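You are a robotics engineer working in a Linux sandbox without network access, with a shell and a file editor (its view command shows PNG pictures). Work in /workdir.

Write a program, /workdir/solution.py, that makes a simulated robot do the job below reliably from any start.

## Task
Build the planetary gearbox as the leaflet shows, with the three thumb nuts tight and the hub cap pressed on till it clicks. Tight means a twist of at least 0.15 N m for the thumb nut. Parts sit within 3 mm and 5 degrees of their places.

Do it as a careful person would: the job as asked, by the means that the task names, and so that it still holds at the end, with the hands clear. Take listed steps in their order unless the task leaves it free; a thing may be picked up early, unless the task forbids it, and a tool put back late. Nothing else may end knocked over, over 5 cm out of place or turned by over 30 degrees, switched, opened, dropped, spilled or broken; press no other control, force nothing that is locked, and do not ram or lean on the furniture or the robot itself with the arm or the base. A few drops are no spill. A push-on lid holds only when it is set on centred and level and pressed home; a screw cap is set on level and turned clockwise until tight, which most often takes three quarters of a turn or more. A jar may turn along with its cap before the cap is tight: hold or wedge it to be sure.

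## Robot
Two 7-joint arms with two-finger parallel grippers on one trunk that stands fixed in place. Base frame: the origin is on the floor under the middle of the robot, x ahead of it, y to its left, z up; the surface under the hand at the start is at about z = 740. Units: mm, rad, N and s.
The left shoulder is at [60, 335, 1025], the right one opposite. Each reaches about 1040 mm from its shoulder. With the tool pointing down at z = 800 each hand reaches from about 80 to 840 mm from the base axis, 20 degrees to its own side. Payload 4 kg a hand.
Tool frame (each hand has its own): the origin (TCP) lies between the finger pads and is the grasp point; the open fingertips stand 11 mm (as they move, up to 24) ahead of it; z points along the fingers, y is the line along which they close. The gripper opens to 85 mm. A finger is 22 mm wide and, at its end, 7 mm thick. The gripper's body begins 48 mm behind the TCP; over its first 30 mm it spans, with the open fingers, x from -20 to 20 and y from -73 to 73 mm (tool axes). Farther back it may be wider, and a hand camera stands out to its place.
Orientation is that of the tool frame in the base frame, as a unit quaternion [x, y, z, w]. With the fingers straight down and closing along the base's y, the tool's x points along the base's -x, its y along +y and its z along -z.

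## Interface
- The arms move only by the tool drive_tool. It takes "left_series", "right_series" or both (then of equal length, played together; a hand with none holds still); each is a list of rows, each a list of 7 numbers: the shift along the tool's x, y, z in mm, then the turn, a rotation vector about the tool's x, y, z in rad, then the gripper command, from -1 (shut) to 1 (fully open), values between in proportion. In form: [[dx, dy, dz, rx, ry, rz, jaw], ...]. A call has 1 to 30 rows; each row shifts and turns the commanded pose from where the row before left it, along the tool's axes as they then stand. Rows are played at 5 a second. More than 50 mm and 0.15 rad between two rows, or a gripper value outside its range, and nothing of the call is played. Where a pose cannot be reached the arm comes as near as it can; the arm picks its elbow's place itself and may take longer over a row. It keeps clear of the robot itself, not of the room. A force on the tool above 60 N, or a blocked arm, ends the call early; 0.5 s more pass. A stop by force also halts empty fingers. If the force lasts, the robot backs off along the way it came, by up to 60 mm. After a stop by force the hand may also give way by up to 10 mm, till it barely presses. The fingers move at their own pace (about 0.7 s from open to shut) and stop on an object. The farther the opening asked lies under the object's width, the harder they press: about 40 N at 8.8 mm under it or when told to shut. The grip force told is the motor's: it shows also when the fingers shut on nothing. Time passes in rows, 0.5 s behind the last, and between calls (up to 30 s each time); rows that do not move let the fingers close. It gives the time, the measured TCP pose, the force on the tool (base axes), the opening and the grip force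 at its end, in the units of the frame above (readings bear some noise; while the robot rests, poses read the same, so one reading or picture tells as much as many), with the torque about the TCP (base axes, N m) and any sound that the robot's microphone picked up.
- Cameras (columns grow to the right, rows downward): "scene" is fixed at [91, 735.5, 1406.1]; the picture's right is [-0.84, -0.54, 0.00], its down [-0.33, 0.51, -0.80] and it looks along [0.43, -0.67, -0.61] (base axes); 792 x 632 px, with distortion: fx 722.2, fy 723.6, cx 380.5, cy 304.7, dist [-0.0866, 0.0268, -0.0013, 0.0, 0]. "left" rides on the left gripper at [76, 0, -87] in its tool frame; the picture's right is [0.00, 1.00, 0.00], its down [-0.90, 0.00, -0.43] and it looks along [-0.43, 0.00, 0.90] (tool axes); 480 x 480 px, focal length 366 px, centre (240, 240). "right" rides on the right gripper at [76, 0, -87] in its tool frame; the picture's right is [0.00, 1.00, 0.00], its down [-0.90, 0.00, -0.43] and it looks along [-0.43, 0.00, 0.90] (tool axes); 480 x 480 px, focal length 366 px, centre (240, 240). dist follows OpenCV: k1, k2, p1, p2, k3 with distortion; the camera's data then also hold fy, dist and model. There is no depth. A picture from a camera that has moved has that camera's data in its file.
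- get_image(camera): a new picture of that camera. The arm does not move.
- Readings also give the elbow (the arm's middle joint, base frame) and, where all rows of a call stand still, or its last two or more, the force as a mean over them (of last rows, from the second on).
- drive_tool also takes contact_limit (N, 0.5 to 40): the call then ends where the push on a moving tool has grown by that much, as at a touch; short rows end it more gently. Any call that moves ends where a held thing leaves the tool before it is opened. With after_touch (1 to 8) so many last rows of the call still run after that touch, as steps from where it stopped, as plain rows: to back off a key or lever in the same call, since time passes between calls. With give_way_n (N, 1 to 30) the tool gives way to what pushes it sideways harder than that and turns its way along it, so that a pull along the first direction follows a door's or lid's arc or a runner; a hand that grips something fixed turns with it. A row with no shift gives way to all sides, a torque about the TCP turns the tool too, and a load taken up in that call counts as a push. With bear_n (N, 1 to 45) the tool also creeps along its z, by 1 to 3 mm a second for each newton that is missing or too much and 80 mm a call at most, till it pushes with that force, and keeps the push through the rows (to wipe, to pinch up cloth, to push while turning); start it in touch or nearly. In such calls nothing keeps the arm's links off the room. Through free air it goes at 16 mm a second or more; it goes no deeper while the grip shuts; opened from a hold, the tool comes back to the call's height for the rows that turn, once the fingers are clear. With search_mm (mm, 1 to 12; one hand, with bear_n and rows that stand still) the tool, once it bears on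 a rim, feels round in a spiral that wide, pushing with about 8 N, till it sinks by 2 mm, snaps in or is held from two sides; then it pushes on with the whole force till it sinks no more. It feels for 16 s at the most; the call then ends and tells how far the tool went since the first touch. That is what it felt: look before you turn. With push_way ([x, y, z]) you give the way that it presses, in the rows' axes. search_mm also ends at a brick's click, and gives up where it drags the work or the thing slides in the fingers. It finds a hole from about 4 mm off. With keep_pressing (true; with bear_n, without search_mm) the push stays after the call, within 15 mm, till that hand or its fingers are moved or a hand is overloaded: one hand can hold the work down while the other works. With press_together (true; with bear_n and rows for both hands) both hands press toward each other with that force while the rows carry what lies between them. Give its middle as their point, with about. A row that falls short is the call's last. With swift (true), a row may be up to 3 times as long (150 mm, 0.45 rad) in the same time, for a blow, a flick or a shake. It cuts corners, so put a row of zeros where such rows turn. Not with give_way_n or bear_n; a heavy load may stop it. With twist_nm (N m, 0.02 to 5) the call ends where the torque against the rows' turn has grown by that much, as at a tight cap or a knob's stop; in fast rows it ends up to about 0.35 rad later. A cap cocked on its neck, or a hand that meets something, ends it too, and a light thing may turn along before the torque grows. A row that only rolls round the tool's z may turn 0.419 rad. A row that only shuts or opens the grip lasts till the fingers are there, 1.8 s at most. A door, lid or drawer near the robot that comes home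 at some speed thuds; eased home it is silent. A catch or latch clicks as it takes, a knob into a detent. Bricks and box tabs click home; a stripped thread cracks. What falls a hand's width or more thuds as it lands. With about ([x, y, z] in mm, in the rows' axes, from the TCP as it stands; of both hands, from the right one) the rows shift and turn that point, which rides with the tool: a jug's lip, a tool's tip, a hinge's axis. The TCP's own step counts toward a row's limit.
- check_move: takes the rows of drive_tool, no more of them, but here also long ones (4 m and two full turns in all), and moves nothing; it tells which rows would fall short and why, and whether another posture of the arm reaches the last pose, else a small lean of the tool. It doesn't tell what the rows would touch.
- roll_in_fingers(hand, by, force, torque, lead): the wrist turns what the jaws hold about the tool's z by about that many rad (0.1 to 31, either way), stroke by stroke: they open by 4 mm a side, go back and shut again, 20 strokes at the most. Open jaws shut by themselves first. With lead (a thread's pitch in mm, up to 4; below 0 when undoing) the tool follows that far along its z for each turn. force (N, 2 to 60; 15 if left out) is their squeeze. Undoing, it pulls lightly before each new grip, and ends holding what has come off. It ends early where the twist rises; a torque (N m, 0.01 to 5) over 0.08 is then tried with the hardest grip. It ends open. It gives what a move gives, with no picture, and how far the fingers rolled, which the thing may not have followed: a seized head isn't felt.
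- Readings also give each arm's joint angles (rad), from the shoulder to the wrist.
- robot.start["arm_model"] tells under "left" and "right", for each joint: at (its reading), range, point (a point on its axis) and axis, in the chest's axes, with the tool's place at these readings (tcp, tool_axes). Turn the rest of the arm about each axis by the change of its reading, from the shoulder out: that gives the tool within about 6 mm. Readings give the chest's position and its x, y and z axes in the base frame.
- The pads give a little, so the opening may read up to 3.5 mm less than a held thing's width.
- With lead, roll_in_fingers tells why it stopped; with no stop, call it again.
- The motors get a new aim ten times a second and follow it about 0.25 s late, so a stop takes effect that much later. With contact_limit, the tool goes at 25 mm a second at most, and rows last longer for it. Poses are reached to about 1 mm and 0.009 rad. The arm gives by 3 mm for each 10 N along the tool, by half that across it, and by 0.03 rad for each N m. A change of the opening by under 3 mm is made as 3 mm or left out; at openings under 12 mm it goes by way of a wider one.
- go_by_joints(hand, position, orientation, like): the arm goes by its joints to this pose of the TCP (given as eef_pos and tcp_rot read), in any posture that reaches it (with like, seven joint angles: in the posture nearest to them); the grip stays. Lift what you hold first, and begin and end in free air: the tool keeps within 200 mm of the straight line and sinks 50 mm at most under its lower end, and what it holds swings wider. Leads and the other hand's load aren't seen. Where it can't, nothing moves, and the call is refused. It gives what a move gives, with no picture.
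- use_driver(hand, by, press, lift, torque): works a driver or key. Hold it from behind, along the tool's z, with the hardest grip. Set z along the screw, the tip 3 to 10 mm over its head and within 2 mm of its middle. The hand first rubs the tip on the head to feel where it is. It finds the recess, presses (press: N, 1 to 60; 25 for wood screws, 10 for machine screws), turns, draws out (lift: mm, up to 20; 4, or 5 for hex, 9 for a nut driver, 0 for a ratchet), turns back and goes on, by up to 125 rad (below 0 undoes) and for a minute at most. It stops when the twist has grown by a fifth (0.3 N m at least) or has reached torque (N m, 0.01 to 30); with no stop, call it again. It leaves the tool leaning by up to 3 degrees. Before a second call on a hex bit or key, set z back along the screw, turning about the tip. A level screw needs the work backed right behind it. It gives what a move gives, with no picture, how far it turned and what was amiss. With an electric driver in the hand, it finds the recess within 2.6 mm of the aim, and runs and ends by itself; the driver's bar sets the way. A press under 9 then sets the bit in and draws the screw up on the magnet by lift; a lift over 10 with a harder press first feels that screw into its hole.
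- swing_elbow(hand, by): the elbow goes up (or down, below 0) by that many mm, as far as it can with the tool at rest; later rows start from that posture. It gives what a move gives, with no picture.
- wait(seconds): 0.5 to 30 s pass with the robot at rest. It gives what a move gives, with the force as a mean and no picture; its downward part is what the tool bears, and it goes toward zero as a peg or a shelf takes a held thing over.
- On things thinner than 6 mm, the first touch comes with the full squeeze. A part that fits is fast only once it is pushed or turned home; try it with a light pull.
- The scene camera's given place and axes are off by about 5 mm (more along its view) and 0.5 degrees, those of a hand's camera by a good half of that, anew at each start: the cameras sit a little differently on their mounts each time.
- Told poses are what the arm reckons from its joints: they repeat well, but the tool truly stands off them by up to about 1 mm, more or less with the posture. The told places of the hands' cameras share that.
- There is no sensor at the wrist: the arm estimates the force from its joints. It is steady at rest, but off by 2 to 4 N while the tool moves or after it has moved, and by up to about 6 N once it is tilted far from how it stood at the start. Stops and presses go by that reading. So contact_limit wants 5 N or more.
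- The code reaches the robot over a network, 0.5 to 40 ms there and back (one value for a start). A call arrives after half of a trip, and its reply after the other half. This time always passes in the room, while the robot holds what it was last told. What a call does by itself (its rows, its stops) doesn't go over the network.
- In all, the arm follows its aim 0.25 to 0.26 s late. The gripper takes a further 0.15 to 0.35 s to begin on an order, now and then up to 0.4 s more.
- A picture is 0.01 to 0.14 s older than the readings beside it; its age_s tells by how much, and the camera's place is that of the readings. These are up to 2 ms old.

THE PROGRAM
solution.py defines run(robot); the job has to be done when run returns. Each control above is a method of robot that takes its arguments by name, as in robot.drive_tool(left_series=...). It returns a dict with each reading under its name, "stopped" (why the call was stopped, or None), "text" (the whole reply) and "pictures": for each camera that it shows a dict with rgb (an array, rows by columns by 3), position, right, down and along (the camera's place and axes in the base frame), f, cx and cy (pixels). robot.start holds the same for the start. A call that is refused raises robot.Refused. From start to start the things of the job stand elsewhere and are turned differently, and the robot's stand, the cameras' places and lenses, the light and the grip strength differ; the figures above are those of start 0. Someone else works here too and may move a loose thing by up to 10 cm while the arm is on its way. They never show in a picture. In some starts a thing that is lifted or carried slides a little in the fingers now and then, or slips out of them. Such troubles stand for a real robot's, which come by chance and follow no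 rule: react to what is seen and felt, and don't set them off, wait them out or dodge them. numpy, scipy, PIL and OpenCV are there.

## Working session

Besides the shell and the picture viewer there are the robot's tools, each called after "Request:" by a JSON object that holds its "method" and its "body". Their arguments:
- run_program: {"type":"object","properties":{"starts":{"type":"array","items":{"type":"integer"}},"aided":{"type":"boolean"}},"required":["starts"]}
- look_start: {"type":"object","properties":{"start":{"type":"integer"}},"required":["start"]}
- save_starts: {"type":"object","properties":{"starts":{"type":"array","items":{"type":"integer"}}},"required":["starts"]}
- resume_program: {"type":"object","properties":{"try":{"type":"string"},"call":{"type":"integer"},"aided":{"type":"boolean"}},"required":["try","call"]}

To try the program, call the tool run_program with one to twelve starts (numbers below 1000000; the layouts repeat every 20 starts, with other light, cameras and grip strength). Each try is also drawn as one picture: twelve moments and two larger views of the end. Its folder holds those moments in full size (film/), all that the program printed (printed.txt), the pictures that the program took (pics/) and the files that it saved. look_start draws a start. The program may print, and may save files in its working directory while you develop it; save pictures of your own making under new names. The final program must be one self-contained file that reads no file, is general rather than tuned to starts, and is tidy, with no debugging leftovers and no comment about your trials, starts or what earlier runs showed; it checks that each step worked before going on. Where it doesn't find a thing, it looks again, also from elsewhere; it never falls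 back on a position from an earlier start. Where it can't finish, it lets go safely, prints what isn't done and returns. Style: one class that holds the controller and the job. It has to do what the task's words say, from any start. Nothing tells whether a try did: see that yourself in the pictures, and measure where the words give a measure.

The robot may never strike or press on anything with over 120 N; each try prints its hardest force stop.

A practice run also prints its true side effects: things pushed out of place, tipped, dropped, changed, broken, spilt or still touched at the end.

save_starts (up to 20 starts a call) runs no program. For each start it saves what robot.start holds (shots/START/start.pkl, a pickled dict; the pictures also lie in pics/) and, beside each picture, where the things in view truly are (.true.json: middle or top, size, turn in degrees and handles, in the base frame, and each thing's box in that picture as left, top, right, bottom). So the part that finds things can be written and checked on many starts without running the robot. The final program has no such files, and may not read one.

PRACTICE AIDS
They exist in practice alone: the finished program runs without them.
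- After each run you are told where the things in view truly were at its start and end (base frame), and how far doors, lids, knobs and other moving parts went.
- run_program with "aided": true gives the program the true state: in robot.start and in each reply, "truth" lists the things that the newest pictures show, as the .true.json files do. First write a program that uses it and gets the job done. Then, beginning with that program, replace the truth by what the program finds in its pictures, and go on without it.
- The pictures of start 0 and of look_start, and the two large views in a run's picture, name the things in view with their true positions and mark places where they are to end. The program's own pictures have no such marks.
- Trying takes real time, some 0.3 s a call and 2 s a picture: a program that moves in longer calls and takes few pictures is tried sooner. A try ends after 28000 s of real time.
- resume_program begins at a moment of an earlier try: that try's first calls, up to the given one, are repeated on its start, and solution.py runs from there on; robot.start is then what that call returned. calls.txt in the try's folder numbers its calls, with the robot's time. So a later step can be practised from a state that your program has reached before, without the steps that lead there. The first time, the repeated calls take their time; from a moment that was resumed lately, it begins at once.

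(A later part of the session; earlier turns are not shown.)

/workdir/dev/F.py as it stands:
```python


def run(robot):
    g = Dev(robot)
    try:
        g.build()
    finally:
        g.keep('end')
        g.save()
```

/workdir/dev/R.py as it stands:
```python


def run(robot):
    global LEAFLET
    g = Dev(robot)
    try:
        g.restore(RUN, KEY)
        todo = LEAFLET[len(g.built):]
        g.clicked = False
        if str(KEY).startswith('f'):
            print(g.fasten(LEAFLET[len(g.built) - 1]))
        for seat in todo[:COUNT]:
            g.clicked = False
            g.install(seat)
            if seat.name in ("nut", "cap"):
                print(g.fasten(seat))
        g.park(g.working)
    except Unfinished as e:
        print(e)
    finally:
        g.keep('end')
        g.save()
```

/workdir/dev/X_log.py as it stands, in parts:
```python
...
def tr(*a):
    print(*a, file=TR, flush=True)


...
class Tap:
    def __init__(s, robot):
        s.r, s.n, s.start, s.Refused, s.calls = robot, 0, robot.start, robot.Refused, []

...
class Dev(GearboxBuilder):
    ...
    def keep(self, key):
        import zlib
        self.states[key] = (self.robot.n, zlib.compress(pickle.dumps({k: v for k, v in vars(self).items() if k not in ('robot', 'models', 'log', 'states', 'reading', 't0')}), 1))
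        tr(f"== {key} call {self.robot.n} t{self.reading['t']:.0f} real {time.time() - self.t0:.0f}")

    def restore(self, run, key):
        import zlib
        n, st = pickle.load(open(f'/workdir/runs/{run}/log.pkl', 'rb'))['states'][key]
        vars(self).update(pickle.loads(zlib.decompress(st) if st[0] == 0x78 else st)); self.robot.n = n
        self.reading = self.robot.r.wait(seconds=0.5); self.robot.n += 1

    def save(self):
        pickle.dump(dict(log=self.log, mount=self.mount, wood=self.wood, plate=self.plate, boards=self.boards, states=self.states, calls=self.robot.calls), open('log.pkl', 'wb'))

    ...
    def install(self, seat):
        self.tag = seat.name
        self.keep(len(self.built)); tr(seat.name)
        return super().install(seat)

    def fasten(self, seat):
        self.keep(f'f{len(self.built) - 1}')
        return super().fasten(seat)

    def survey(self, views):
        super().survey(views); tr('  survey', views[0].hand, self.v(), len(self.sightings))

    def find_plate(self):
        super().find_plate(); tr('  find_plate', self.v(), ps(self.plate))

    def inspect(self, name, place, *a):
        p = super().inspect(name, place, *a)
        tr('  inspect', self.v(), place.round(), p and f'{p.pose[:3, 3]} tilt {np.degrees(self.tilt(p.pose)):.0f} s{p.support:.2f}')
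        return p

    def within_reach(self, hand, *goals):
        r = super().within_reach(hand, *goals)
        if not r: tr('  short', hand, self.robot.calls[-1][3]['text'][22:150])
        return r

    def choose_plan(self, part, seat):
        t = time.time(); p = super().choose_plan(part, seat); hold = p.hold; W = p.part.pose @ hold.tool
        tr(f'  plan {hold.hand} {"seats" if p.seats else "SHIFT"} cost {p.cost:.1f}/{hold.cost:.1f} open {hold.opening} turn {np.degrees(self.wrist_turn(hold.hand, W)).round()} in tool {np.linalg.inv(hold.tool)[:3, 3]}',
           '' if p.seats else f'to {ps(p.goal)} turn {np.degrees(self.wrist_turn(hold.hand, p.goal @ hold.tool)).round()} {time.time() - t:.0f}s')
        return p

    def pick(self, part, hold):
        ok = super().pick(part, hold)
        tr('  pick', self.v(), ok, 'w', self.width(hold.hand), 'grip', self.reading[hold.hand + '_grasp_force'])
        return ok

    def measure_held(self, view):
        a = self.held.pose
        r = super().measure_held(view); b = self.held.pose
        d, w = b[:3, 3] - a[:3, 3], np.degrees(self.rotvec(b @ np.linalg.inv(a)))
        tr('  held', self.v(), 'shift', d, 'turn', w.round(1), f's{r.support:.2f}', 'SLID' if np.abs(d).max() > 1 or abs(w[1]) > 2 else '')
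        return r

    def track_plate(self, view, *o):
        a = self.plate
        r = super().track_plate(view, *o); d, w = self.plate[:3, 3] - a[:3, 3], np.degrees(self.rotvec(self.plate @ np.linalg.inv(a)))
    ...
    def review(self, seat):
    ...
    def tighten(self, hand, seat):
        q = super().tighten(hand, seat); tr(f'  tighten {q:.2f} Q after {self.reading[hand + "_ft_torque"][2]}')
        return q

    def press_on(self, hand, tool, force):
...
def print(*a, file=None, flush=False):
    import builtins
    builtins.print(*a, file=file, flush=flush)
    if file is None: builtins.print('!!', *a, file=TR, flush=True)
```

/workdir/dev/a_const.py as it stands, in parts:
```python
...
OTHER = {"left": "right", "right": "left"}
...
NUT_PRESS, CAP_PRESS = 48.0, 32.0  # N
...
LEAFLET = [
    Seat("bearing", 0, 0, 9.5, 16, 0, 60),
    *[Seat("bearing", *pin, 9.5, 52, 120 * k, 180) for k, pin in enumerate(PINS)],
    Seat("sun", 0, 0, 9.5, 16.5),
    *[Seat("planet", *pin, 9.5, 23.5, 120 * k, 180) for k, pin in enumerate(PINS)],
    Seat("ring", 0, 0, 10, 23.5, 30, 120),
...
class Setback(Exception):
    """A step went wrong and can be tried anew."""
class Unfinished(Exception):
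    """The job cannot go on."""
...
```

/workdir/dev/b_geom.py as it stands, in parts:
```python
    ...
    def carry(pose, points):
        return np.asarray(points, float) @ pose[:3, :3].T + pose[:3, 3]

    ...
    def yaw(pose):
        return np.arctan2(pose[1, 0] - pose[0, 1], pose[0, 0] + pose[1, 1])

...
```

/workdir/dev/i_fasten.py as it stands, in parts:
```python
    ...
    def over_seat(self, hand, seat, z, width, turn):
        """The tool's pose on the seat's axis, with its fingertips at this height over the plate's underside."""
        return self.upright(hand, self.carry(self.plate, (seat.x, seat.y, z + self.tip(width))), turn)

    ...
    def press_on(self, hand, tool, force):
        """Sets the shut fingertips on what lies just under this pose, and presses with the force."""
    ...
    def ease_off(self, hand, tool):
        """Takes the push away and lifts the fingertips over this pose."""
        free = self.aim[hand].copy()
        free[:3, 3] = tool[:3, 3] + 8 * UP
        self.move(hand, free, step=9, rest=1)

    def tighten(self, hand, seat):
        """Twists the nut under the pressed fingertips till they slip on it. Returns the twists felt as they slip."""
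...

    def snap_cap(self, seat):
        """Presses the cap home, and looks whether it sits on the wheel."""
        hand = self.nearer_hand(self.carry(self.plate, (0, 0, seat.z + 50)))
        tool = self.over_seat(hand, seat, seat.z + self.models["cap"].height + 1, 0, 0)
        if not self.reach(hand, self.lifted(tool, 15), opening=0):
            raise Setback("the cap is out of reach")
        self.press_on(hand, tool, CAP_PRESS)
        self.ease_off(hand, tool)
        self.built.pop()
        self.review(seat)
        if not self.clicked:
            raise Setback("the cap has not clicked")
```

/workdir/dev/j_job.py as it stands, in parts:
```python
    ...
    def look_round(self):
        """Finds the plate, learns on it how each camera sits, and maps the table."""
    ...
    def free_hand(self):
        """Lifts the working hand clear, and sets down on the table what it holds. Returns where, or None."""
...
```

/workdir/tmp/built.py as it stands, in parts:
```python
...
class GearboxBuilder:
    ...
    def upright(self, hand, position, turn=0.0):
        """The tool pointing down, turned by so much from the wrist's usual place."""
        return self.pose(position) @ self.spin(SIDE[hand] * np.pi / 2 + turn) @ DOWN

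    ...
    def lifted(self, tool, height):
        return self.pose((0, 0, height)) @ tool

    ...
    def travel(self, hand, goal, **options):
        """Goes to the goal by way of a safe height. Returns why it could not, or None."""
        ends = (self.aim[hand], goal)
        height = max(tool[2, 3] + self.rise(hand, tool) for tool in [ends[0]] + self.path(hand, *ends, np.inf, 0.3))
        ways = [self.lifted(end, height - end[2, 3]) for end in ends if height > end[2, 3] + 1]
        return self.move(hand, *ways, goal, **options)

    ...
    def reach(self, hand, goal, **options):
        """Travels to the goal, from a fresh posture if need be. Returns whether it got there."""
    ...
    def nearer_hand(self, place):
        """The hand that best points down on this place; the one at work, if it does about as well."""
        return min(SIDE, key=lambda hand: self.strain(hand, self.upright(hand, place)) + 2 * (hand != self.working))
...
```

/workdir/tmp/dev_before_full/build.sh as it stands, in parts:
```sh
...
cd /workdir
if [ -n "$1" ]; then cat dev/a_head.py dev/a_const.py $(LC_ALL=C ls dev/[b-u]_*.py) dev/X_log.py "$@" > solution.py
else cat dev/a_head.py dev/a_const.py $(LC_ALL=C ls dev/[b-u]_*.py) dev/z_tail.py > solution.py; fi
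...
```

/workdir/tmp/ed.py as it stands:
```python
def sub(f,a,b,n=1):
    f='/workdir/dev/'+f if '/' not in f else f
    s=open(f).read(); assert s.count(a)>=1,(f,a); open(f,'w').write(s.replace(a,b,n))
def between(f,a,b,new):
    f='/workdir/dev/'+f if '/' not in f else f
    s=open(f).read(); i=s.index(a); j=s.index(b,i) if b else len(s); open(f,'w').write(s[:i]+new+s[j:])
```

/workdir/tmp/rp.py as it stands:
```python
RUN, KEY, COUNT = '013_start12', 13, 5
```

```bash
cd /workdir && cat > tmp/e1.py <<'EOF'
from ed import sub, between
between('i_fasten.py','    def snap_cap',None,'''    def snap_cap(self, seat):
        hand = self.nearer_hand(self.carry(self.plate, (0, 0, seat.z + 50)))
        tool = self.over_seat(hand, seat, seat.z + self.models["cap"].height + 1, 0, 0)
        if not self.reach(hand, self.lifted(tool, 15), opening=0):
            raise Setback("the cap is out of reach")
        self.press_on(hand, tool, CAP_PRESS)
        self.ease_off(hand, tool)
        if not self.clicked:
            raise Setback("the cap has not clicked")
''')
between('j_job.py','    def fasten',None,'''    def fasten(self, seat):
        """Tightens a nut or presses the cap home. Returns whether that is done and the part is still seen there."""
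        count, fast = len(self.built), True
        try:
            (self.screw_down if seat.name == "nut" else self.snap_cap)(seat)
        except Setback as setback:
            print(setback)
            self.free_hand()
            fast = False
        self.built.pop()
        self.review(seat)
        return fast and len(self.built) == count

    def do_step(self, number):
        """Does one step of the leaflet. Returns whether its part is fast where it has to be."""
        seat = LEAFLET[number]
        for _ in range(3):
            if len(self.built) == number:
                self.clicked = False
                self.install(seat)
            if seat.name not in ("nut", "cap") or self.fasten(seat):
                return True
        if len(self.built) == number:
            raise Unfinished(f"a {seat.name} does not stay in its place")
        return False

    def withdraw(self):
        """Lets go of everything and takes both hands back to where they began."""
        self.free_hand()
        for hand in (self.working, OTHER[self.working]):
            self.travel(hand, self.upright(hand, self.robot.start[hand + "_eef_pos"]), opening=85)

    def build(self):
        """Works through the leaflet, and ends with the hands clear."""
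        undone = []
        try:
            self.look_round()
            for number, seat in enumerate(LEAFLET):
                if not self.do_step(number):
                    undone.append(f"a {seat.name} is not known to be fast")
        except (Unfinished, self.robot.Refused) as trouble:
            print(trouble)
        undone += [f"a {seat.name} is not fitted" for seat in LEAFLET[len(self.built):]]
        print("Not done: " + "; ".join(undone) if undone else "The gearbox is built.")
        self.withdraw()
''')
sub('X_log.py','''        q = super().tighten(hand, seat); tr(f'  tighten {q:.2f} Q after {self.reading[hand + "_ft_torque"][2]}')
        return q
''','''        q = super().tighten(hand, seat); tr(f'  tighten {q} Q after {self.reading[hand + "_ft_torque"][2]}')
        return q

    def run_down(self, hand, seat):
        p = self.plate; q = super().run_down(hand, seat); tr(f'  run_down {hand} idle {np.mean(q):.2f} n {len(q)} plate moved', (self.plate - p)[:2, 3], f'{np.degrees(self.yaw(self.plate) - self.yaw(p)):.1f}')
        return q
''')
sub('X_log.py',"""s.r, s.n, s.start, s.Refused, s.calls = robot, 0, robot.start, robot.Refused, []""","""s.r, s.n, s.start, s.Refused, s.calls = robot, 0, dict(robot.start), robot.Refused, []""")
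open('/workdir/dev/R.py','w').write('''

def run(robot):
    g = Dev(robot)
    try:
        g.restore(RUN, KEY)
        g.robot.start.update(left_eef_pos=[422, 183, 1076], right_eef_pos=[415, -197, 1072])
        first = len(g.built) - str(KEY).startswith('f')
        for number in range(first, min(first + COUNT, len(LEAFLET))):
            tr('step', number, g.do_step(number))
        g.withdraw()
    except Unfinished as e:
        print(e)
    finally:
        g.keep('end')
        g.save()
''')
EOF
PYTHONPATH=tmp python3 tmp/e1.py && sh dev/build.sh dev/F.py; free -m
```

```text
               total        used        free      shared  buff/cache   available
Mem:            3984         349        3618          13         239        3635
Swap:              0           0           0
```

Request:
{"method": "run_program", "body": {"starts": [0,1,3,8,13,17]}}

```text
start 0: the program ran to its end; ended at 1262 s after 1023 calls; force stops 0; side effects: none; picture: runs/024_start0/film.png
truly, at the start (base frame, mm): gearbox plate middle [608.0, 38.0, 766.0], turned 82.0 degrees; ball bearing middle [405.0, 390.0, 758.0], turned -90.0 degrees; ball bearing middle [405.0, 330.0, 758.0], turned -90.0 degrees; ball bearing middle [405.0, 270.0, 758.0], turned -90.0 degrees; ball bearing middle [405.0, 210.0, 758.0], turned -90.0 degrees; planet gear middle [621.0, 431.0, 756.0], turned -62.0 degrees; gear spacer middle [536.0, 459.0, 749.0], turned 119.0 degrees; planet gear middle [452.0, 282.0, 756.0], turned 9.0 degrees; gear spacer middle [527.0, 201.0, 758.0], turned -127.0 degrees; planet gear middle [475.0, 220.0, 756.0], turned -68.0 degrees; gear spacer middle [560.0, 261.0, 758.0], turned -104.0 degrees; sun gear middle [451.0, 378.0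, 761.0], turned -84.0 degrees; ring gear middle [577.0, -175.0, 756.0], turned -92.0 degrees; spider plate middle [599.0, -307.0, 758.0], turned -70.0 degrees; hand wheel middle [335.0, -321.0, 763.0], turned -144.0 degrees; thumb nut middle [400.0, -88.0, 751.0], turned -65.0 degrees
truly, at the end (base frame, mm): gearbox plate middle [607.0, 41.0, 766.0], turned 81.0 degrees; planet gear middle [630.0, 69.0, 757.0], turned -125.0 degrees; gear spacer middle [620.0, 7.0, 766.0], turned 137.0 degrees; planet gear middle [620.0, 8.0, 757.0], turned 56.0 degrees; gear spacer middle [630.0, 69.0, 766.0], turned -136.0 degrees; planet gear middle [572.0, 47.0, 757.0], turned -34.0 degrees; gear spacer middle [572.0, 47.0, 766.0], turned -23.0 degrees; sun gear middle [608.0, 41.0, 762.0], turned -89.0 degrees; ring gear middle [608.0, 41.0, 757.0], turned -42.0 degrees; spider plate middle [613.0, 48.0, 779.0], turned -39.0 degrees; hand wheel middle [608.0, 41.0, 787.0], turned -146.0 degrees; thumb nut middle [630.0, 69.0, 790.0], turned 79.0 degrees; thumb nut middle [572.0, 47.0, 790.0], turned -132.0 degrees; thumb nut middle [620.0, 8.0, 790.0], turned -2.0 degrees; hub cap middle [608.0, 41.0, 814.0], turned -55.0 degrees; parts board middle [510.0, -230.0, 756.0], turned -90.0 degrees
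the nut is not seen on its pin
the nut is not seen on its pin
the nut is not seen on its pin
Not done: a nut is not known to be fast

start 1: the program ran to its end; ended at 58 s after 42 calls; force stops 0; side effects: none; picture: runs/024_start1/film.png
truly, at the start (base frame, mm): gearbox plate middle [607.0, 94.0, 766.0], turned -86.0 degrees; ball bearing middle [455.0, 440.0, 758.0], turned -90.0 degrees; ball bearing middle [455.0, 380.0, 758.0], turned -90.0 degrees; ball bearing middle [455.0, 320.0, 758.0], turned -90.0 degrees; ball bearing middle [455.0, 260.0, 758.0], turned -90.0 degrees; planet gear middle [509.0, 420.0, 756.0], turned 163.0 degrees; gear spacer middle [550.0, 482.0, 758.0], turned 54.0 degrees; planet gear middle [571.0, 298.0, 756.0], turned 117.0 degrees; gear spacer middle [600.0, 237.0, 758.0], turned 12.0 degrees; planet gear middle [516.0, 226.0, 756.0], turned -170.0 degrees; gear spacer middle [621.0, 305.0, 758.0], turned 151.0 degrees; sun gear middle [667.0, 368.0, 761.0], turned 21.0 degrees; ring gear middle [605.0, -93.0, 756.0], turned -177.0 degrees; spider plate middle [649.0, -257.0, 758.0], turned -70.0 degrees; hand wheel middle [494.0, -334.0, 761.0], turned -163.0 degrees; thumb nut middle [501.0, -79.0, 756.0], turned 28.0 degrees
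truly, at the end (base frame, mm): gearbox plate middle [607.0, 94.0, 766.0], turned -86.0 degrees; ball bearing middle [455.0, 440.0, 758.0], turned -90.0 degrees; ball bearing middle [455.0, 380.0, 758.0], turned -90.0 degrees; ball bearing middle [455.0, 320.0, 758.0], turned -90.0 degrees; ball bearing middle [455.0, 260.0, 758.0], turned -90.0 degrees; planet gear middle [509.0, 420.0, 756.0], turned 163.0 degrees; gear spacer middle [550.0, 482.0, 758.0], turned 54.0 degrees; planet gear middle [571.0, 298.0, 756.0], turned 117.0 degrees; gear spacer middle [600.0, 237.0, 758.0], turned 12.0 degrees; planet gear middle [516.0, 226.0, 756.0], turned -170.0 degrees; gear spacer middle [621.0, 305.0, 758.0], turned 151.0 degrees; sun gear middle [667.0, 368.0, 761.0], turned 21.0 degrees; ring gear middle [605.0, -93.0, 756.0], turned -177.0 degrees; spider plate middle [649.0, -257.0, 758.0], turned -70.0 degrees; hand wheel middle [494.0, -334.0, 761.0], turned -163.0 degrees; thumb nut middle [501.0, -79.0, 756.0], turned 28.0 degrees
it found no way there; nothing moved
Not done: a bearing is not fitted; a bearing is not fitted; a bearing is not fitted; a bearing is not fitted; a sun is not fitted; a planet is not fitted; a planet is not fitted; a planet is not fitted; a ring is not fitted; a spacer is not fitted; a spacer is not fitted; a spacer is not fitted; a spider is not fitted; a nut is not fitted; a nut is not fitted; a nut is not fitted; a wheel is not fitted; a cap is not fitted

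start 3: the program ran to its end; ended at 1125 s after 867 calls; force stops 0; side effects: none; picture: runs/024_start3/film.png
truly, at the start (base frame, mm): gearbox plate middle [647.0, -23.0, 766.0], turned -83.0 degrees; ball bearing middle [436.0, 334.0, 758.0], turned -91.0 degrees; ball bearing middle [434.0, 274.0, 758.0], turned -91.0 degrees; ball bearing middle [433.0, 214.0, 758.0], turned -91.0 degrees; ball bearing middle [432.0, 154.0, 758.0], turned -91.0 degrees; planet gear middle [491.0, 336.0, 756.0], turned 75.0 degrees; gear spacer middle [687.0, 389.0, 747.0], turned 169.0 degrees; planet gear middle [529.0, 251.0, 756.0], turned 165.0 degrees; gear spacer middle [474.0, 237.0, 758.0], turned -6.0 degrees; planet gear middle [474.0, -7.0, 747.0], turned 18.0 degrees; gear spacer middle [608.0, 157.0, 758.0], turned -70.0 degrees; sun gear middle [611.0, 301.0, 761.0], turned 17.0 degrees; ring gear middle [575.0, -219.0, 756.0], turned -86.0 degrees; spider plate middle [663.0, -351.0, 758.0], turned -70.0 degrees; hand wheel middle [539.0, -359.0, 772.0], turned -90.0 degrees; thumb nut middle [439.0, -144.0, 756.0], turned 5.0 degrees
truly, at the end (base frame, mm): gearbox plate middle [646.0, -25.0, 766.0], turned -84.0 degrees; planet gear middle [681.0, -21.0, 757.0], turned 11.0 degrees; gear spacer middle [631.0, -58.0, 766.0], turned -127.0 degrees; planet gear middle [631.0, -58.0, 757.0], turned 70.0 degrees; gear spacer middle [682.0, -21.0, 766.0], turned 90.0 degrees; planet gear middle [624.0, 3.0, 757.0], turned 40.0 degrees; gear spacer middle [625.0, 3.0, 766.0], turned -65.0 degrees; sun gear middle [646.0, -26.0, 762.0], turned 19.0 degrees; ring gear middle [645.0, -25.0, 757.0], turned -147.0 degrees; spider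 plate middle [655.0, -24.0, 779.0], turned -83.0 degrees; hand wheel middle [646.0, -26.0, 787.0], turned -96.0 degrees; thumb nut middle [624.0, 4.0, 790.0], turned 88.0 degrees; thumb nut middle [682.0, -22.0, 790.0], turned 52.0 degrees; thumb nut middle [631.0, -58.0, 790.0], turned -8.0 degrees; hub cap middle [646.0, -26.0, 814.0], turned -32.0 degrees; parts board middle [538.0, 242.0, 750.0], turned -91.0 degrees
the arm was stopped
The gearbox is built.

start 8: the program ran to its end; ended at 1248 s after 960 calls; force stops 0; side effects: none; picture: runs/024_start8/film.png
truly, at the start (base frame, mm): gearbox plate middle [531.0, 33.0, 766.0], turned -108.0 degrees; ball bearing middle [355.0, 390.0, 758.0], turned -90.0 degrees; ball bearing middle [355.0, 330.0, 758.0], turned -90.0 degrees; ball bearing middle [355.0, 270.0, 758.0], turned -90.0 degrees; ball bearing middle [355.0, 210.0, 758.0], turned -90.0 degrees; planet gear middle [415.0, 453.0, 752.0], turned 91.0 degrees; gear spacer middle [327.0, 453.0, 749.0], turned 152.0 degrees; planet gear middle [425.0, 300.0, 756.0], turned -79.0 degrees; gear spacer middle [292.0, 301.0, 747.0], turned -90.0 degrees; planet gear middle [377.0, 68.0, 747.0], turned 108.0 degrees; gear spacer middle [499.0, 259.0, 758.0], turned 139.0 degrees; sun gear middle [598.0, 438.0, 759.0], turned -38.0 degrees; ring gear middle [530.0, -154.0, 756.0], turned -6.0 degrees; spider plate middle [549.0, -307.0, 758.0], turned -70.0 degrees; hand wheel middle [425.0, -397.0, 763.0], turned 94.0 degrees; thumb nut middle [305.0, -184.0, 749.0], turned -107.0 degrees
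truly, at the end (base frame, mm): gearbox plate middle [531.0, 36.0, 766.0], turned -110.0 degrees; planet gear middle [565.0, 24.0, 757.0], turned 155.0 degrees; planet gear middle [504.0, 12.0, 757.0], turned -115.0 degrees; planet gear middle [525.0, 71.0, 757.0], turned 122.0 degrees; sun gear middle [531.0, 36.0, 762.0], turned -28.0 degrees; ring gear middle [532.0, 36.0, 757.0], turned -87.0 degrees; spider plate middle [539.0, 33.0, 779.0], turned -110.0 degrees; hand wheel middle [531.0, 36.0, 787.0], turned 97.0 degrees; thumb nut middle [525.0, 71.0, 790.0], turned 77.0 degrees; thumb nut middle [565.0, 23.0, 790.0], turned -30.0 degrees; thumb nut middle [504.0, 13.0, 790.0], turned 4.0 degrees; hub cap middle [531.0, 36.0, 814.0], turned -147.0 degrees; parts board middle [459.0, 300.0, 750.0], turned -90.0 degrees; parts board middle [460.0, -230.0, 756.0], turned -90.0 degrees; leaflet middle [772.0, 49.0, 873.0], turned -89.0 degrees
The gearbox is built.

start 13: the program ran to its end; ended at 1271 s after 1004 calls; force stops 1, the hardest at 60 N; side effects: none; picture: runs/024_start13/film.png
truly, at the start (base frame, mm): gearbox plate middle [435.0, 45.0, 766.0], turned -83.0 degrees; ball bearing middle [305.0, 390.0, 758.0], turned -90.0 degrees; ball bearing middle [305.0, 330.0, 758.0], turned -90.0 degrees; ball bearing middle [305.0, 270.0, 758.0], turned -90.0 degrees; ball bearing middle [305.0, 210.0, 758.0], turned -90.0 degrees; planet gear middle [332.0, 447.0, 753.0], turned -144.0 degrees; gear spacer middle [355.0, 338.0, 758.0], turned -14.0 degrees; planet gear middle [259.0, 290.0, 754.0], turned 179.0 degrees; gear spacer middle [478.0, 180.0, 758.0], turned -5.0 degrees; planet gear middle [375.0, 220.0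, 756.0], turned -68.0 degrees; gear spacer middle [338.0, 275.0, 758.0], turned 177.0 degrees; sun gear middle [537.0, 421.0, 761.0], turned 0.0 degrees; ring gear middle [421.0, -148.0, 756.0], turned -85.0 degrees; spider plate middle [511.0, -279.0, 758.0], turned -69.0 degrees; hand wheel middle [392.0, -260.0, 772.0], turned 9.0 degrees; thumb nut middle [256.0, -129.0, 747.0], turned -136.0 degrees
truly, at the end (base frame, mm): gearbox plate middle [436.0, 46.0, 766.0], turned -84.0 degrees; planet gear middle [472.0, 51.0, 757.0], turned 106.0 degrees; planet gear middle [422.0, 13.0, 757.0], turned 77.0 degrees; gear spacer middle [422.0, 13.0, 766.0], turned -31.0 degrees; planet gear middle [414.0, 75.0, 757.0], turned -41.0 degrees; gear spacer middle [415.0, 75.0, 766.0], turned 123.0 degrees; sun gear middle [436.0, 46.0, 762.0], turned 12.0 degrees; ring gear middle [436.0, 46.0, 757.0], turned -144.0 degrees; spider plate middle [446.0, 47.0, 779.0], turned -84.0 degrees; hand wheel middle [436.0, 46.0, 787.0], turned 68.0 degrees; thumb nut middle [472.0, 50.0, 790.0], turned -77.0 degrees; thumb nut middle [422.0, 13.0, 790.0], turned -155.0 degrees; thumb nut middle [415.0, 75.0, 790.0], turned -14.0 degrees; hub cap middle [437.0, 46.0, 814.0], turned -8.0 degrees; parts board middle [410.0, 300.0, 750.0], turned -90.0 degrees; leaflet middle [698.0, 99.0, 873.0], turned -89.0 degrees
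the arm was stopped
The gearbox is built.

start 17: the program ran to its end; ended at 1184 s after 919 calls; force stops 0; side effects: none; picture: runs/024_start17/film.png
truly, at the start (base frame, mm): gearbox plate middle [480.0, -104.0, 766.0], turned -9.0 degrees; ball bearing middle [355.0, 240.0, 758.0], turned -90.0 degrees; ball bearing middle [355.0, 180.0, 758.0], turned -90.0 degrees; ball bearing middle [355.0, 120.0, 758.0], turned -90.0 degrees; ball bearing middle [355.0, 60.0, 758.0], turned -90.0 degrees; planet gear middle [582.0, 276.0, 756.0], turned 121.0 degrees; gear spacer middle [423.0, 295.0, 749.0], turned 96.0 degrees; planet gear middle [508.0, 43.0, 756.0], turned 95.0 degrees; gear spacer middle [353.0, 19.0, 758.0], turned 137.0 degrees; planet gear middle [430.0, 34.0, 756.0], turned -27.0 degrees; gear spacer middle [608.0, 3.0, 747.0], turned 13.0 degrees; sun gear middle [574.0, 163.0, 761.0], turned 29.0 degrees; ring gear middle [510.0, -295.0, 756.0], turned -108.0 degrees; spider plate middle [549.0, -457.0, 758.0], turned -70.0 degrees; thumb nut middle [363.0, -268.0, 756.0], turned -52.0 degrees; thumb nut middle [350.0, -340.0, 756.0], turned -90.0 degrees
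truly, at the end (base frame, mm): gearbox plate middle [468.0, -98.0, 766.0], turned -15.0 degrees; planet gear middle [492.0, -124.0, 757.0], turned 171.0 degrees; gear spacer middle [477.0, -63.0, 766.0], turned 79.0 degrees; planet gear middle [477.0, -64.0, 757.0], turned 80.0 degrees; gear spacer middle [433.0, -107.0, 766.0], turned 62.0 degrees; planet gear middle [433.0, -107.0, 757.0], turned -100.0 degrees; ring gear middle [468.0, -98.0, 757.0], turned -99.0 degrees; spider plate middle [474.0, -105.0, 779.0], turned -135.0 degrees; hand wheel middle [468.0, -98.0, 787.0], turned 20.0 degrees; thumb nut middle [433.0, -107.0, 790.0], turned 80.0 degrees; thumb nut middle [477.0, -63.0, 790.0], turned 22.0 degrees; thumb nut middle [493.0, -124.0, 790.0], turned -176.0 degrees; hub cap middle [468.0, -98.0, 814.0], turned 173.0 degrees; parts board middle [460.0, -380.0, 756.0], turned -90.0 degrees; parts board middle [460.0, 150.0, 750.0], turned -90.0 degrees; leaflet middle [804.0, -169.0, 873.0], turned -76.0 degrees
the nut is not seen on its pin
The gearbox is built.
```

```bash
cd /workdir && cat > tmp/f.sh <<'EOF'
#!/bin/sh
# unusual lines of traces
for r in "$@"; do echo "#### $r"; grep -nE 'SLID|STUCK|ABSENT|!!|#[0-9]|short|SHIFT|None$|False|find_plate|survey|run_down|tighten|== end' runs/$r/trace.txt | cut -c1-230; done
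EOF
sh tmp/f.sh 024_start0 024_start1 024_start3
```

```text
#### 024_start0
1:  find_plate v2 [608.3  36.7 740. ] r[ 0.   0.  81.5]
2:  survey left v18 46
3:  survey right v18 39
94:  held v78 shift [-1.54 -0.06 -1.18] turn [-0.  -5.7 -0.3] s0.50 SLID
112:  held v90 shift [-1.87 -0.07 -1.59] turn [-0.  -8.7 -0.4] s0.56 SLID
143:  run_down right idle 0.08 n 10 plate moved [-1.45  1.01] -0.4
150:  tighten [0.31, 0.42, 0.38] Q after 0.17
156:  tighten [0.37, 0.39, 0.46] Q after -0.01
163:  held v127 shift [-1.24  0.04  1.85] turn [ 0.  -1.8 -0.1] s0.67 SLID
177:  run_down right idle 0.14 n 9 plate moved [0.05 0.  ] -0.0
194:  tighten [] Q after 0.09
202:  tighten [] Q after 0.11
203:!! the nut is not seen on its pin
207:  run_down right idle 0.17 n 1 plate moved [-0.08  0.3 ] 0.0
213:  tighten [0.3, 0.37, 0.34] Q after 0.2
224:  tighten [] Q after 0.03
234:  tighten [] Q after 0.04
242:!! the nut is not seen on its pin
246:  run_down right idle 0.26 n 1 plate moved [0.17 0.37] -0.0
252:  tighten [0.4, 0.38, 0.45] Q after 0.02
264:  tighten [] Q after 0.09
274:!! the nut is not seen on its pin
279:  plan right SHIFT cost 9.1/1.7 open 38 turn [-28.   1.   2.] in tool [-6.66 -0.   28.11] to [410.  40. 740.] r[ 0.  0. 60.] turn [23.  6. 30.] 2s
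299:  run_down left idle 0.08 n 10 plate moved [0.13 0.53] -0.2
308:  tighten [0.23, 0.29] Q after 0.08
314:  tighten [0.41, 0.29, 0.44] Q after 0.08
328:  plan right SHIFT cost 9.2/1.2 open 35 turn [-2.  6.  4.] in tool [13.17  0.   27.79] to [ 730. -180.  740.] r[ 0.  0. 30.] turn [-33.  -9.  29.] 3s
338:    #1013 HEARD snap
341:!! Not done: a nut is not known to be fast
342:== end call 1023 t1262 real 2038
#### 024_start1
1:  find_plate v2 [607.5   90.72 740.  ] r[  0.    0.  -86.4]
2:!! it found no way there; nothing moved
3:!! Not done: a bearing is not fitted; a bearing is not fitted; a bearing is not fitted; a bearing is not fitted; a sun is not fitted; a planet is not fitted; a planet is not fitted; a planet is not fitted; a ring is not fitted; 
4:== end call 41 t58 real 42
#### 024_start3
1:  find_plate v2 [646.71 -22.09 740.  ] r[  0.   0. -83.]
2:  survey left v18 37
3:  survey right v18 36
105:  held v85 shift [-1.91  0.01 -1.54] turn [ 0.1 -8.9  1.4] s0.63 SLID
110:  plan left SHIFT cost 15.3/7.5 open 27 turn [ 45.  -1. -11.] in tool [-3.99  0.   31.86] to [410. -80. 740.] r[0. 0. 0.] turn [-51.   0.   0.] 6s
117:  held v94 shift [-1.97  0.23 -1.47] turn [-0.1 -9.1 -2. ] s0.62 SLID
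124:  held v99 shift [ 0.29  0.58 -1.57] turn [-1.1 -0.5  0.7] s0.39 SLID
147:  run_down right idle 0.06 n 9 plate moved [-0.2  -1.24] -0.6
156:    #478 t644 drive_tool {} pos[684.  -21.3 821.5] F[-1.4  0.2  2.8] w0.0 stop=stopped in row 3 (right hand): the arm was blocked; the commanded pose is now the measured one
157:!! the arm was stopped
161:  run_down right idle 0.12 n 1 plate moved [-0.01 -0.46] 0.0
167:  tighten [0.43, 0.35] Q after 0.04
172:  tighten [0.18, 0.26] Q after 0.0
193:  run_down right idle 0.06 n 9 plate moved [-0.22 -0.1 ] 0.1
207:  tighten [0.27, 0.28] Q after 0.01
214:  tighten [0.24, 0.42, 0.41] Q after 0.12
237:  run_down right idle 0.04 n 9 plate moved [-0.32  0.09] -0.2
251:  tighten [0.36, 0.25] Q after -0.08
257:  tighten [0.42, 0.41, 0.32] Q after -0.06
261:  inspect v200 [ 537. -403.  756.] None
279:    #858 HEARD snap
282:!! The gearbox is built.
283:== end call 867 t1125 real 1690
```

```bash
cd /workdir && sh tmp/f.sh 024_start8 024_start13 024_start17
```

```text
#### 024_start8
1:  find_plate v2 [530.47  34.52 740.  ] r[  -0.    -0.  -107.7]
2:  survey left v18 43
3:  survey right v18 36
43:  plan left SHIFT cost 8.5/0.5 open 33 turn [-10.   7. -11.] in tool [13.05  0.   39.27] to [330.   0. 740.] r[ 0.  0. 30.] turn [12. -0. -0.] 2s
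55:  plan left SHIFT cost 9.6/0.6 open 53.2 turn [-15.  -2. -15.] in tool [ 2.   -0.   25.29] to [670. 320. 740.] r[0. 0. 0.] turn [  0.   0. -15.] 2s
107:  held v89 shift [-1.37  0.29 -2.41] turn [ 0.1 -7.3  1.1] s0.56 SLID
112:  plan left SHIFT cost 13.5/5.7 open 27 turn [34. 38. 82.] in tool [-3.14 -0.   32.78] to [430. 120. 740.] r[ -0.  -0. -90.] turn [-43.   6. -14.] 5s
113:  pick v93 False w 27.2 grip 0.1
114:  inspect v94 [292. 300. 747.] None
115:  survey left v98 30
117:  plan left SHIFT cost 10.5/3.2 open 27 turn [-53.   5.  -7.] in tool [ 1.03  0.   32.66] to [390.  80. 740.] r[0. 0. 0.] turn [34. -0.  0.] 5s
124:  held v106 shift [-2.03  0.12 -2.24] turn [ 0.2 -8.6  2.7] s0.51 SLID
156:  run_down right idle -0.04 n 9 plate moved [-0.68  0.6 ] -0.2
170:  tighten [] Q after -0.09
176:  tighten [0.17, 0.05, 0.13] Q after -0.02
182:  tighten [0.27, 0.26, 0.31] Q after 0.0
187:  plan right SHIFT cost 9.3/1.4 open 38 turn [-15.  -6. -50.] in tool [12.66  0.   29.11] to [330.  40. 740.] r[ 0.  0. 90.] turn [-24.  -3.  15.] 2s
210:  run_down left idle 0.03 n 10 plate moved [0.1  1.47] -1.2
217:  tighten [0.28, 0.18] Q after -0.06
223:  tighten [0.42, 0.53, 0.25] Q after -0.08
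247:  run_down right idle -0.05 n 11 plate moved [-1.93 -1.39] -0.5
254:  tighten [0.0, 0.13, 0.25] Q after -0.04
260:  tighten [0.26, 0.19, 0.15] Q after -0.18
274:  short right short: row 1, 2, 3, 4, 5, 6, 7 (row 1: joint 4 at its end (1 is at the shoulder); short by 28.0 mm and 0.873 rad; another postur
275:  plan right SHIFT cost 31.5/9.6 open 35 turn [-39.  10. -27.] in tool [-0.04  0.   15.37] to [370.  -27.6 751. ] r[-87.8 -23.5 -23.5] turn [57. -0. -0.] 3s
276:  pick v216 False w 34.9 grip 0.0
278:  short right short: row 1, 2, 3, 4, 5, 6, 7 (row 1: joint 4 at its end (1 is at the shoulder); short by 29.0 mm and 0.855 rad; another postur
279:  plan right SHIFT cost 32.6/10.4 open 35 turn [40. 17. 27.] in tool [-1.23  0.   16.81] to [390.  -32.4 751. ] r[ 87.8 -23.5  23.5] turn [-43.   0.   0.] 3s
282:  plan left SHIFT cost 11.3/4.2 open 35 turn [33.  2.  4.] in tool [-11.76  -0.    27.16] to [410. 100. 740.] r[0. 0. 0.] turn [-57.   0.   0.] 6s
292:    #952 HEARD snap
295:!! The gearbox is built.
296:== end call 960 t1248 real 1861
#### 024_start13
1:  find_plate v2 [436.9   39.59 740.  ] r[  0.    0.  -82.9]
2:  survey left v18 45
3:  survey right v18 43
7:  plan left SHIFT cost 10.2/2.6 open 35 turn [  8.  12. 116.] in tool [ 9.73  0.   25.55] to [550. 120. 740.] r[  -0.   -0. -120.] turn [12. -0. -0.] 2s
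19:  plan left SHIFT cost 10.9/2.6 open 35 turn [10.  7. 71.] in tool [ 9.73  0.   25.55] to [290.   0. 740.] r[ -0.  -0. -90.] turn [ 12.  -2. -15.] 1s
31:  plan left SHIFT cost 11.0/2.7 open 35 turn [  8.  12. 114.] in tool [ 9.73  0.   25.55] to [510. 520. 740.] r[  -0.   -0. -120.] turn [12. -0. -0.] 2s
35:  pick v42 False w 35.2 grip 0.0
38:    #152 t191 drive_tool {} pos[517.7 521.3 771.4] F[-0.2  1.7  0.8] w10.4 stop=stopped in row 1 (left hand): the held thing left the tool; the commanded pose is now the measured one
39:  pick v45 False w 35.2 grip 0.2
70:  plan left SHIFT cost 10.3/0.7 open 53.2 turn [-18.  -1.  -8.] in tool [ 8.   -0.   25.29] to [410. 600. 740.] r[0. 0. 0.] turn [  0.   0. -15.] 2s
91:  plan left SHIFT cost 11.2/2.1 open 53.2 turn [21.  8. 75.] in tool [12.77  0.   24.41] to [270.  80. 740.] r[ -0.  -0. -90.] turn [ 43.  -6. -14.] 2s
116:  held v99 shift [-1.47  0.16 -2.03] turn [-0.1 -6.3 -1. ] s0.50 SLID
125:  held v105 shift [-1.84  0.02 -1.19] turn [ 0.1 -8.   0.9] s0.57 SLID
134:  held v111 shift [3.06 0.08 3.87] turn [ 0.  15.9  0.2] s0.50 SLID
148:  plan left SHIFT cost 10.1/2.4 open 38 turn [-10.  -8.  74.] in tool [ 7.13  0.   29.7 ] to [550. 120. 740.] r[  0.   0. -60.] turn [-12.  -2.  15.] 6s
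169:  run_down left idle -0.01 n 10 plate moved [-0.28 -0.35] -1.6
177:  tighten [0.03, 0.09, 0.22] Q after -0.04
183:  tighten [0.27, 0.3, 0.28] Q after 0.07
205:  run_down right idle 0.07 n 9 plate moved [-1.   -0.05] -0.1
217:  tighten [0.28, 0.23] Q after -0.1
223:  tighten [0.44, 0.48, 0.47] Q after 0.04
228:  plan right SHIFT cost 10.9/2.3 open 38 turn [-11. -12. -74.] in tool [11.14  0.   26.47] to [ 570. -420.  740.] r[ 0.  0. 90.] turn [-43.  -6.  14.] 2s
250:  run_down right idle 0.07 n 9 plate moved [-1.02  0.95] -1.6
262:  tighten [0.33, 0.24, 0.17] Q after -0.24
267:    #856 t1105 drive_tool {} pos[421.6   7.7 820.9] F[ 1.2 -0.6  4.4] w0.0 stop=stopped in row 3 (right hand): the force on the tool passed its limit at 60 N (the readings are from after the
268:!! the arm was stopped
272:  run_down right idle 0.01 n 1 plate moved [-0.04  0.03] 0.0
278:  tighten [0.33, 0.41, 0.43] Q after -0.08
284:  tighten [0.36, 0.55, 0.32] Q after -0.01
288:  inspect v221 [ 397. -301.  756.] None
300:  inspect v228 [ 388. -293.  756.] None
302:  plan right SHIFT cost 23.1/0.4 open 35 turn [-0. 12. -3.] in tool [15.25  0.   21.12] to [ 610.  -152.4  751. ] r[ 87.8 -23.5  23.5] turn [-0.  0. -0.] 3s
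305:  plan right SHIFT cost 18.8/9.7 open 35 turn [38. -3.  1.] in tool [ 9.19  0.   29.94] to [ 450. -500.  740.] r[0. 0. 0.] turn [-51.   7. -14.] 3s
315:    #996 HEARD snap
318:!! The gearbox is built.
319:== end call 1004 t1271 real 1897
#### 024_start17
1:  find_plate v2 [ 479.99 -103.51  740.  ] r[ 0.   0.  -9.1]
2:  survey left v18 41
3:  survey right v18 40
33:  inspect v38 [ 350. -464.  756.] None
93:  held v79 shift [-1.37 -0.12 -1.64] turn [-0.  -5.9 -0. ] s0.45 SLID
102:  held v85 shift [-1.62 -0.14 -1.64] turn [ 0.1 -8.3  1.7] s0.56 SLID
107:  plan right SHIFT cost 11.8/5.1 open 27 turn [45.  3. 13.] in tool [ 4.14  0.   32.78] to [ 630. -140.  740.] r[0. 0. 0.] turn [-43.  -6.  14.] 5s
114:  held v94 shift [-2.19 -0.13 -1.85] turn [ 0.2 -9.6  2.3] s0.55 SLID
145:  run_down right idle -0.00 n 9 plate moved [-0.67 -0.04] -0.5
159:  tighten [0.14, 0.22, 0.28] Q after -0.1
165:  tighten [0.42, 0.28, 0.34] Q after -0.14
187:  run_down right idle 0.05 n 9 plate moved [-2.   -0.06] -1.0
199:!! the nut is not seen on its pin
203:  run_down right idle 0.04 n 1 plate moved [-0.2  -0.18] 0.1
209:  tighten [0.26, 0.37, 0.33] Q after 0.04
215:  tighten [0.34, 0.28, 0.49] Q after 0.07
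220:  plan right SHIFT cost 22.2/1.5 open 38 turn [ -7.  34. -99.] in tool [-2.22  0.   17.23] to [ 314.99 -104.99  752.43] r[-101.2   27.1   90.7] turn [23.  9. 44.] 2s
223:  plan right SHIFT cost 10.7/3.7 open 38 turn [ -19.   37. -131.] in tool [-11.55   0.    25.79] to [610. -80. 740.] r[  0.   0. 150.] turn [57. -0. -0.] 4s
244:  run_down right idle 0.03 n 9 plate moved [-1.27  0.92] -1.5
257:  tighten [0.23, 0.26, 0.24] Q after -0.02
263:  tighten [0.24, 0.37, 0.45] Q after -0.03
267:  inspect v208 [ 289. -531.  756.] None
268:  survey right v212 30
270:  plan right SHIFT cost 23.5/2.8 open 63 turn [ 47.  -6. -15.] in tool [ 21.99   0.   -11.11] to [ 610.   -136.6   764.89] r[ 87.8  23.5 -23.5] turn [-43.   0.  -0.] 2s
271:    #826 t1063 drive_tool {} pos[ 313.2 -612.1  844.2] F[ 0.9 -0.3  0. ] w62.9 stop=stopped in row 5 (right hand): the arm was blocked (forearm on something outside); the commanded pose is now t
272:    #827 t1064 drive_tool {} pos[ 312.8 -610.4  856. ] F[-0.6  1.9  0.4] w62.9 stop=stopped in row 2 (right hand): the arm was blocked; the commanded pose is now the measured one
273:    #829 t1070 drive_tool {} pos[ 342.9 -581.6  870.2] F[-0.1  2.9 -0.8] w62.9 stop=stopped in row 8 (right hand): the arm was blocked (forearm on something outside); the commanded pose is now t
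274:  pick v214 False w 62.9 grip 0.1
276:  plan right SHIFT cost 23.5/2.9 open 63 turn [-33.   0.  -0.] in tool [-14.33   0.   -17.54] to [ 610.   -183.4   764.89] r[-87.8  23.5  23.5] turn [57. -0. -0.] 2s
279:  plan right SHIFT cost 7.9/1.3 open 63 turn [-26.  -7.  -2.] in tool [-17.93   0.    48.84] to [ 610. -160.  740.] r[ 0.  0. 30.] turn [34. -0. -0.] 2s
300:    #912 HEARD snap
303:!! The gearbox is built.
304:== end call 919 t1184 real 1685
```

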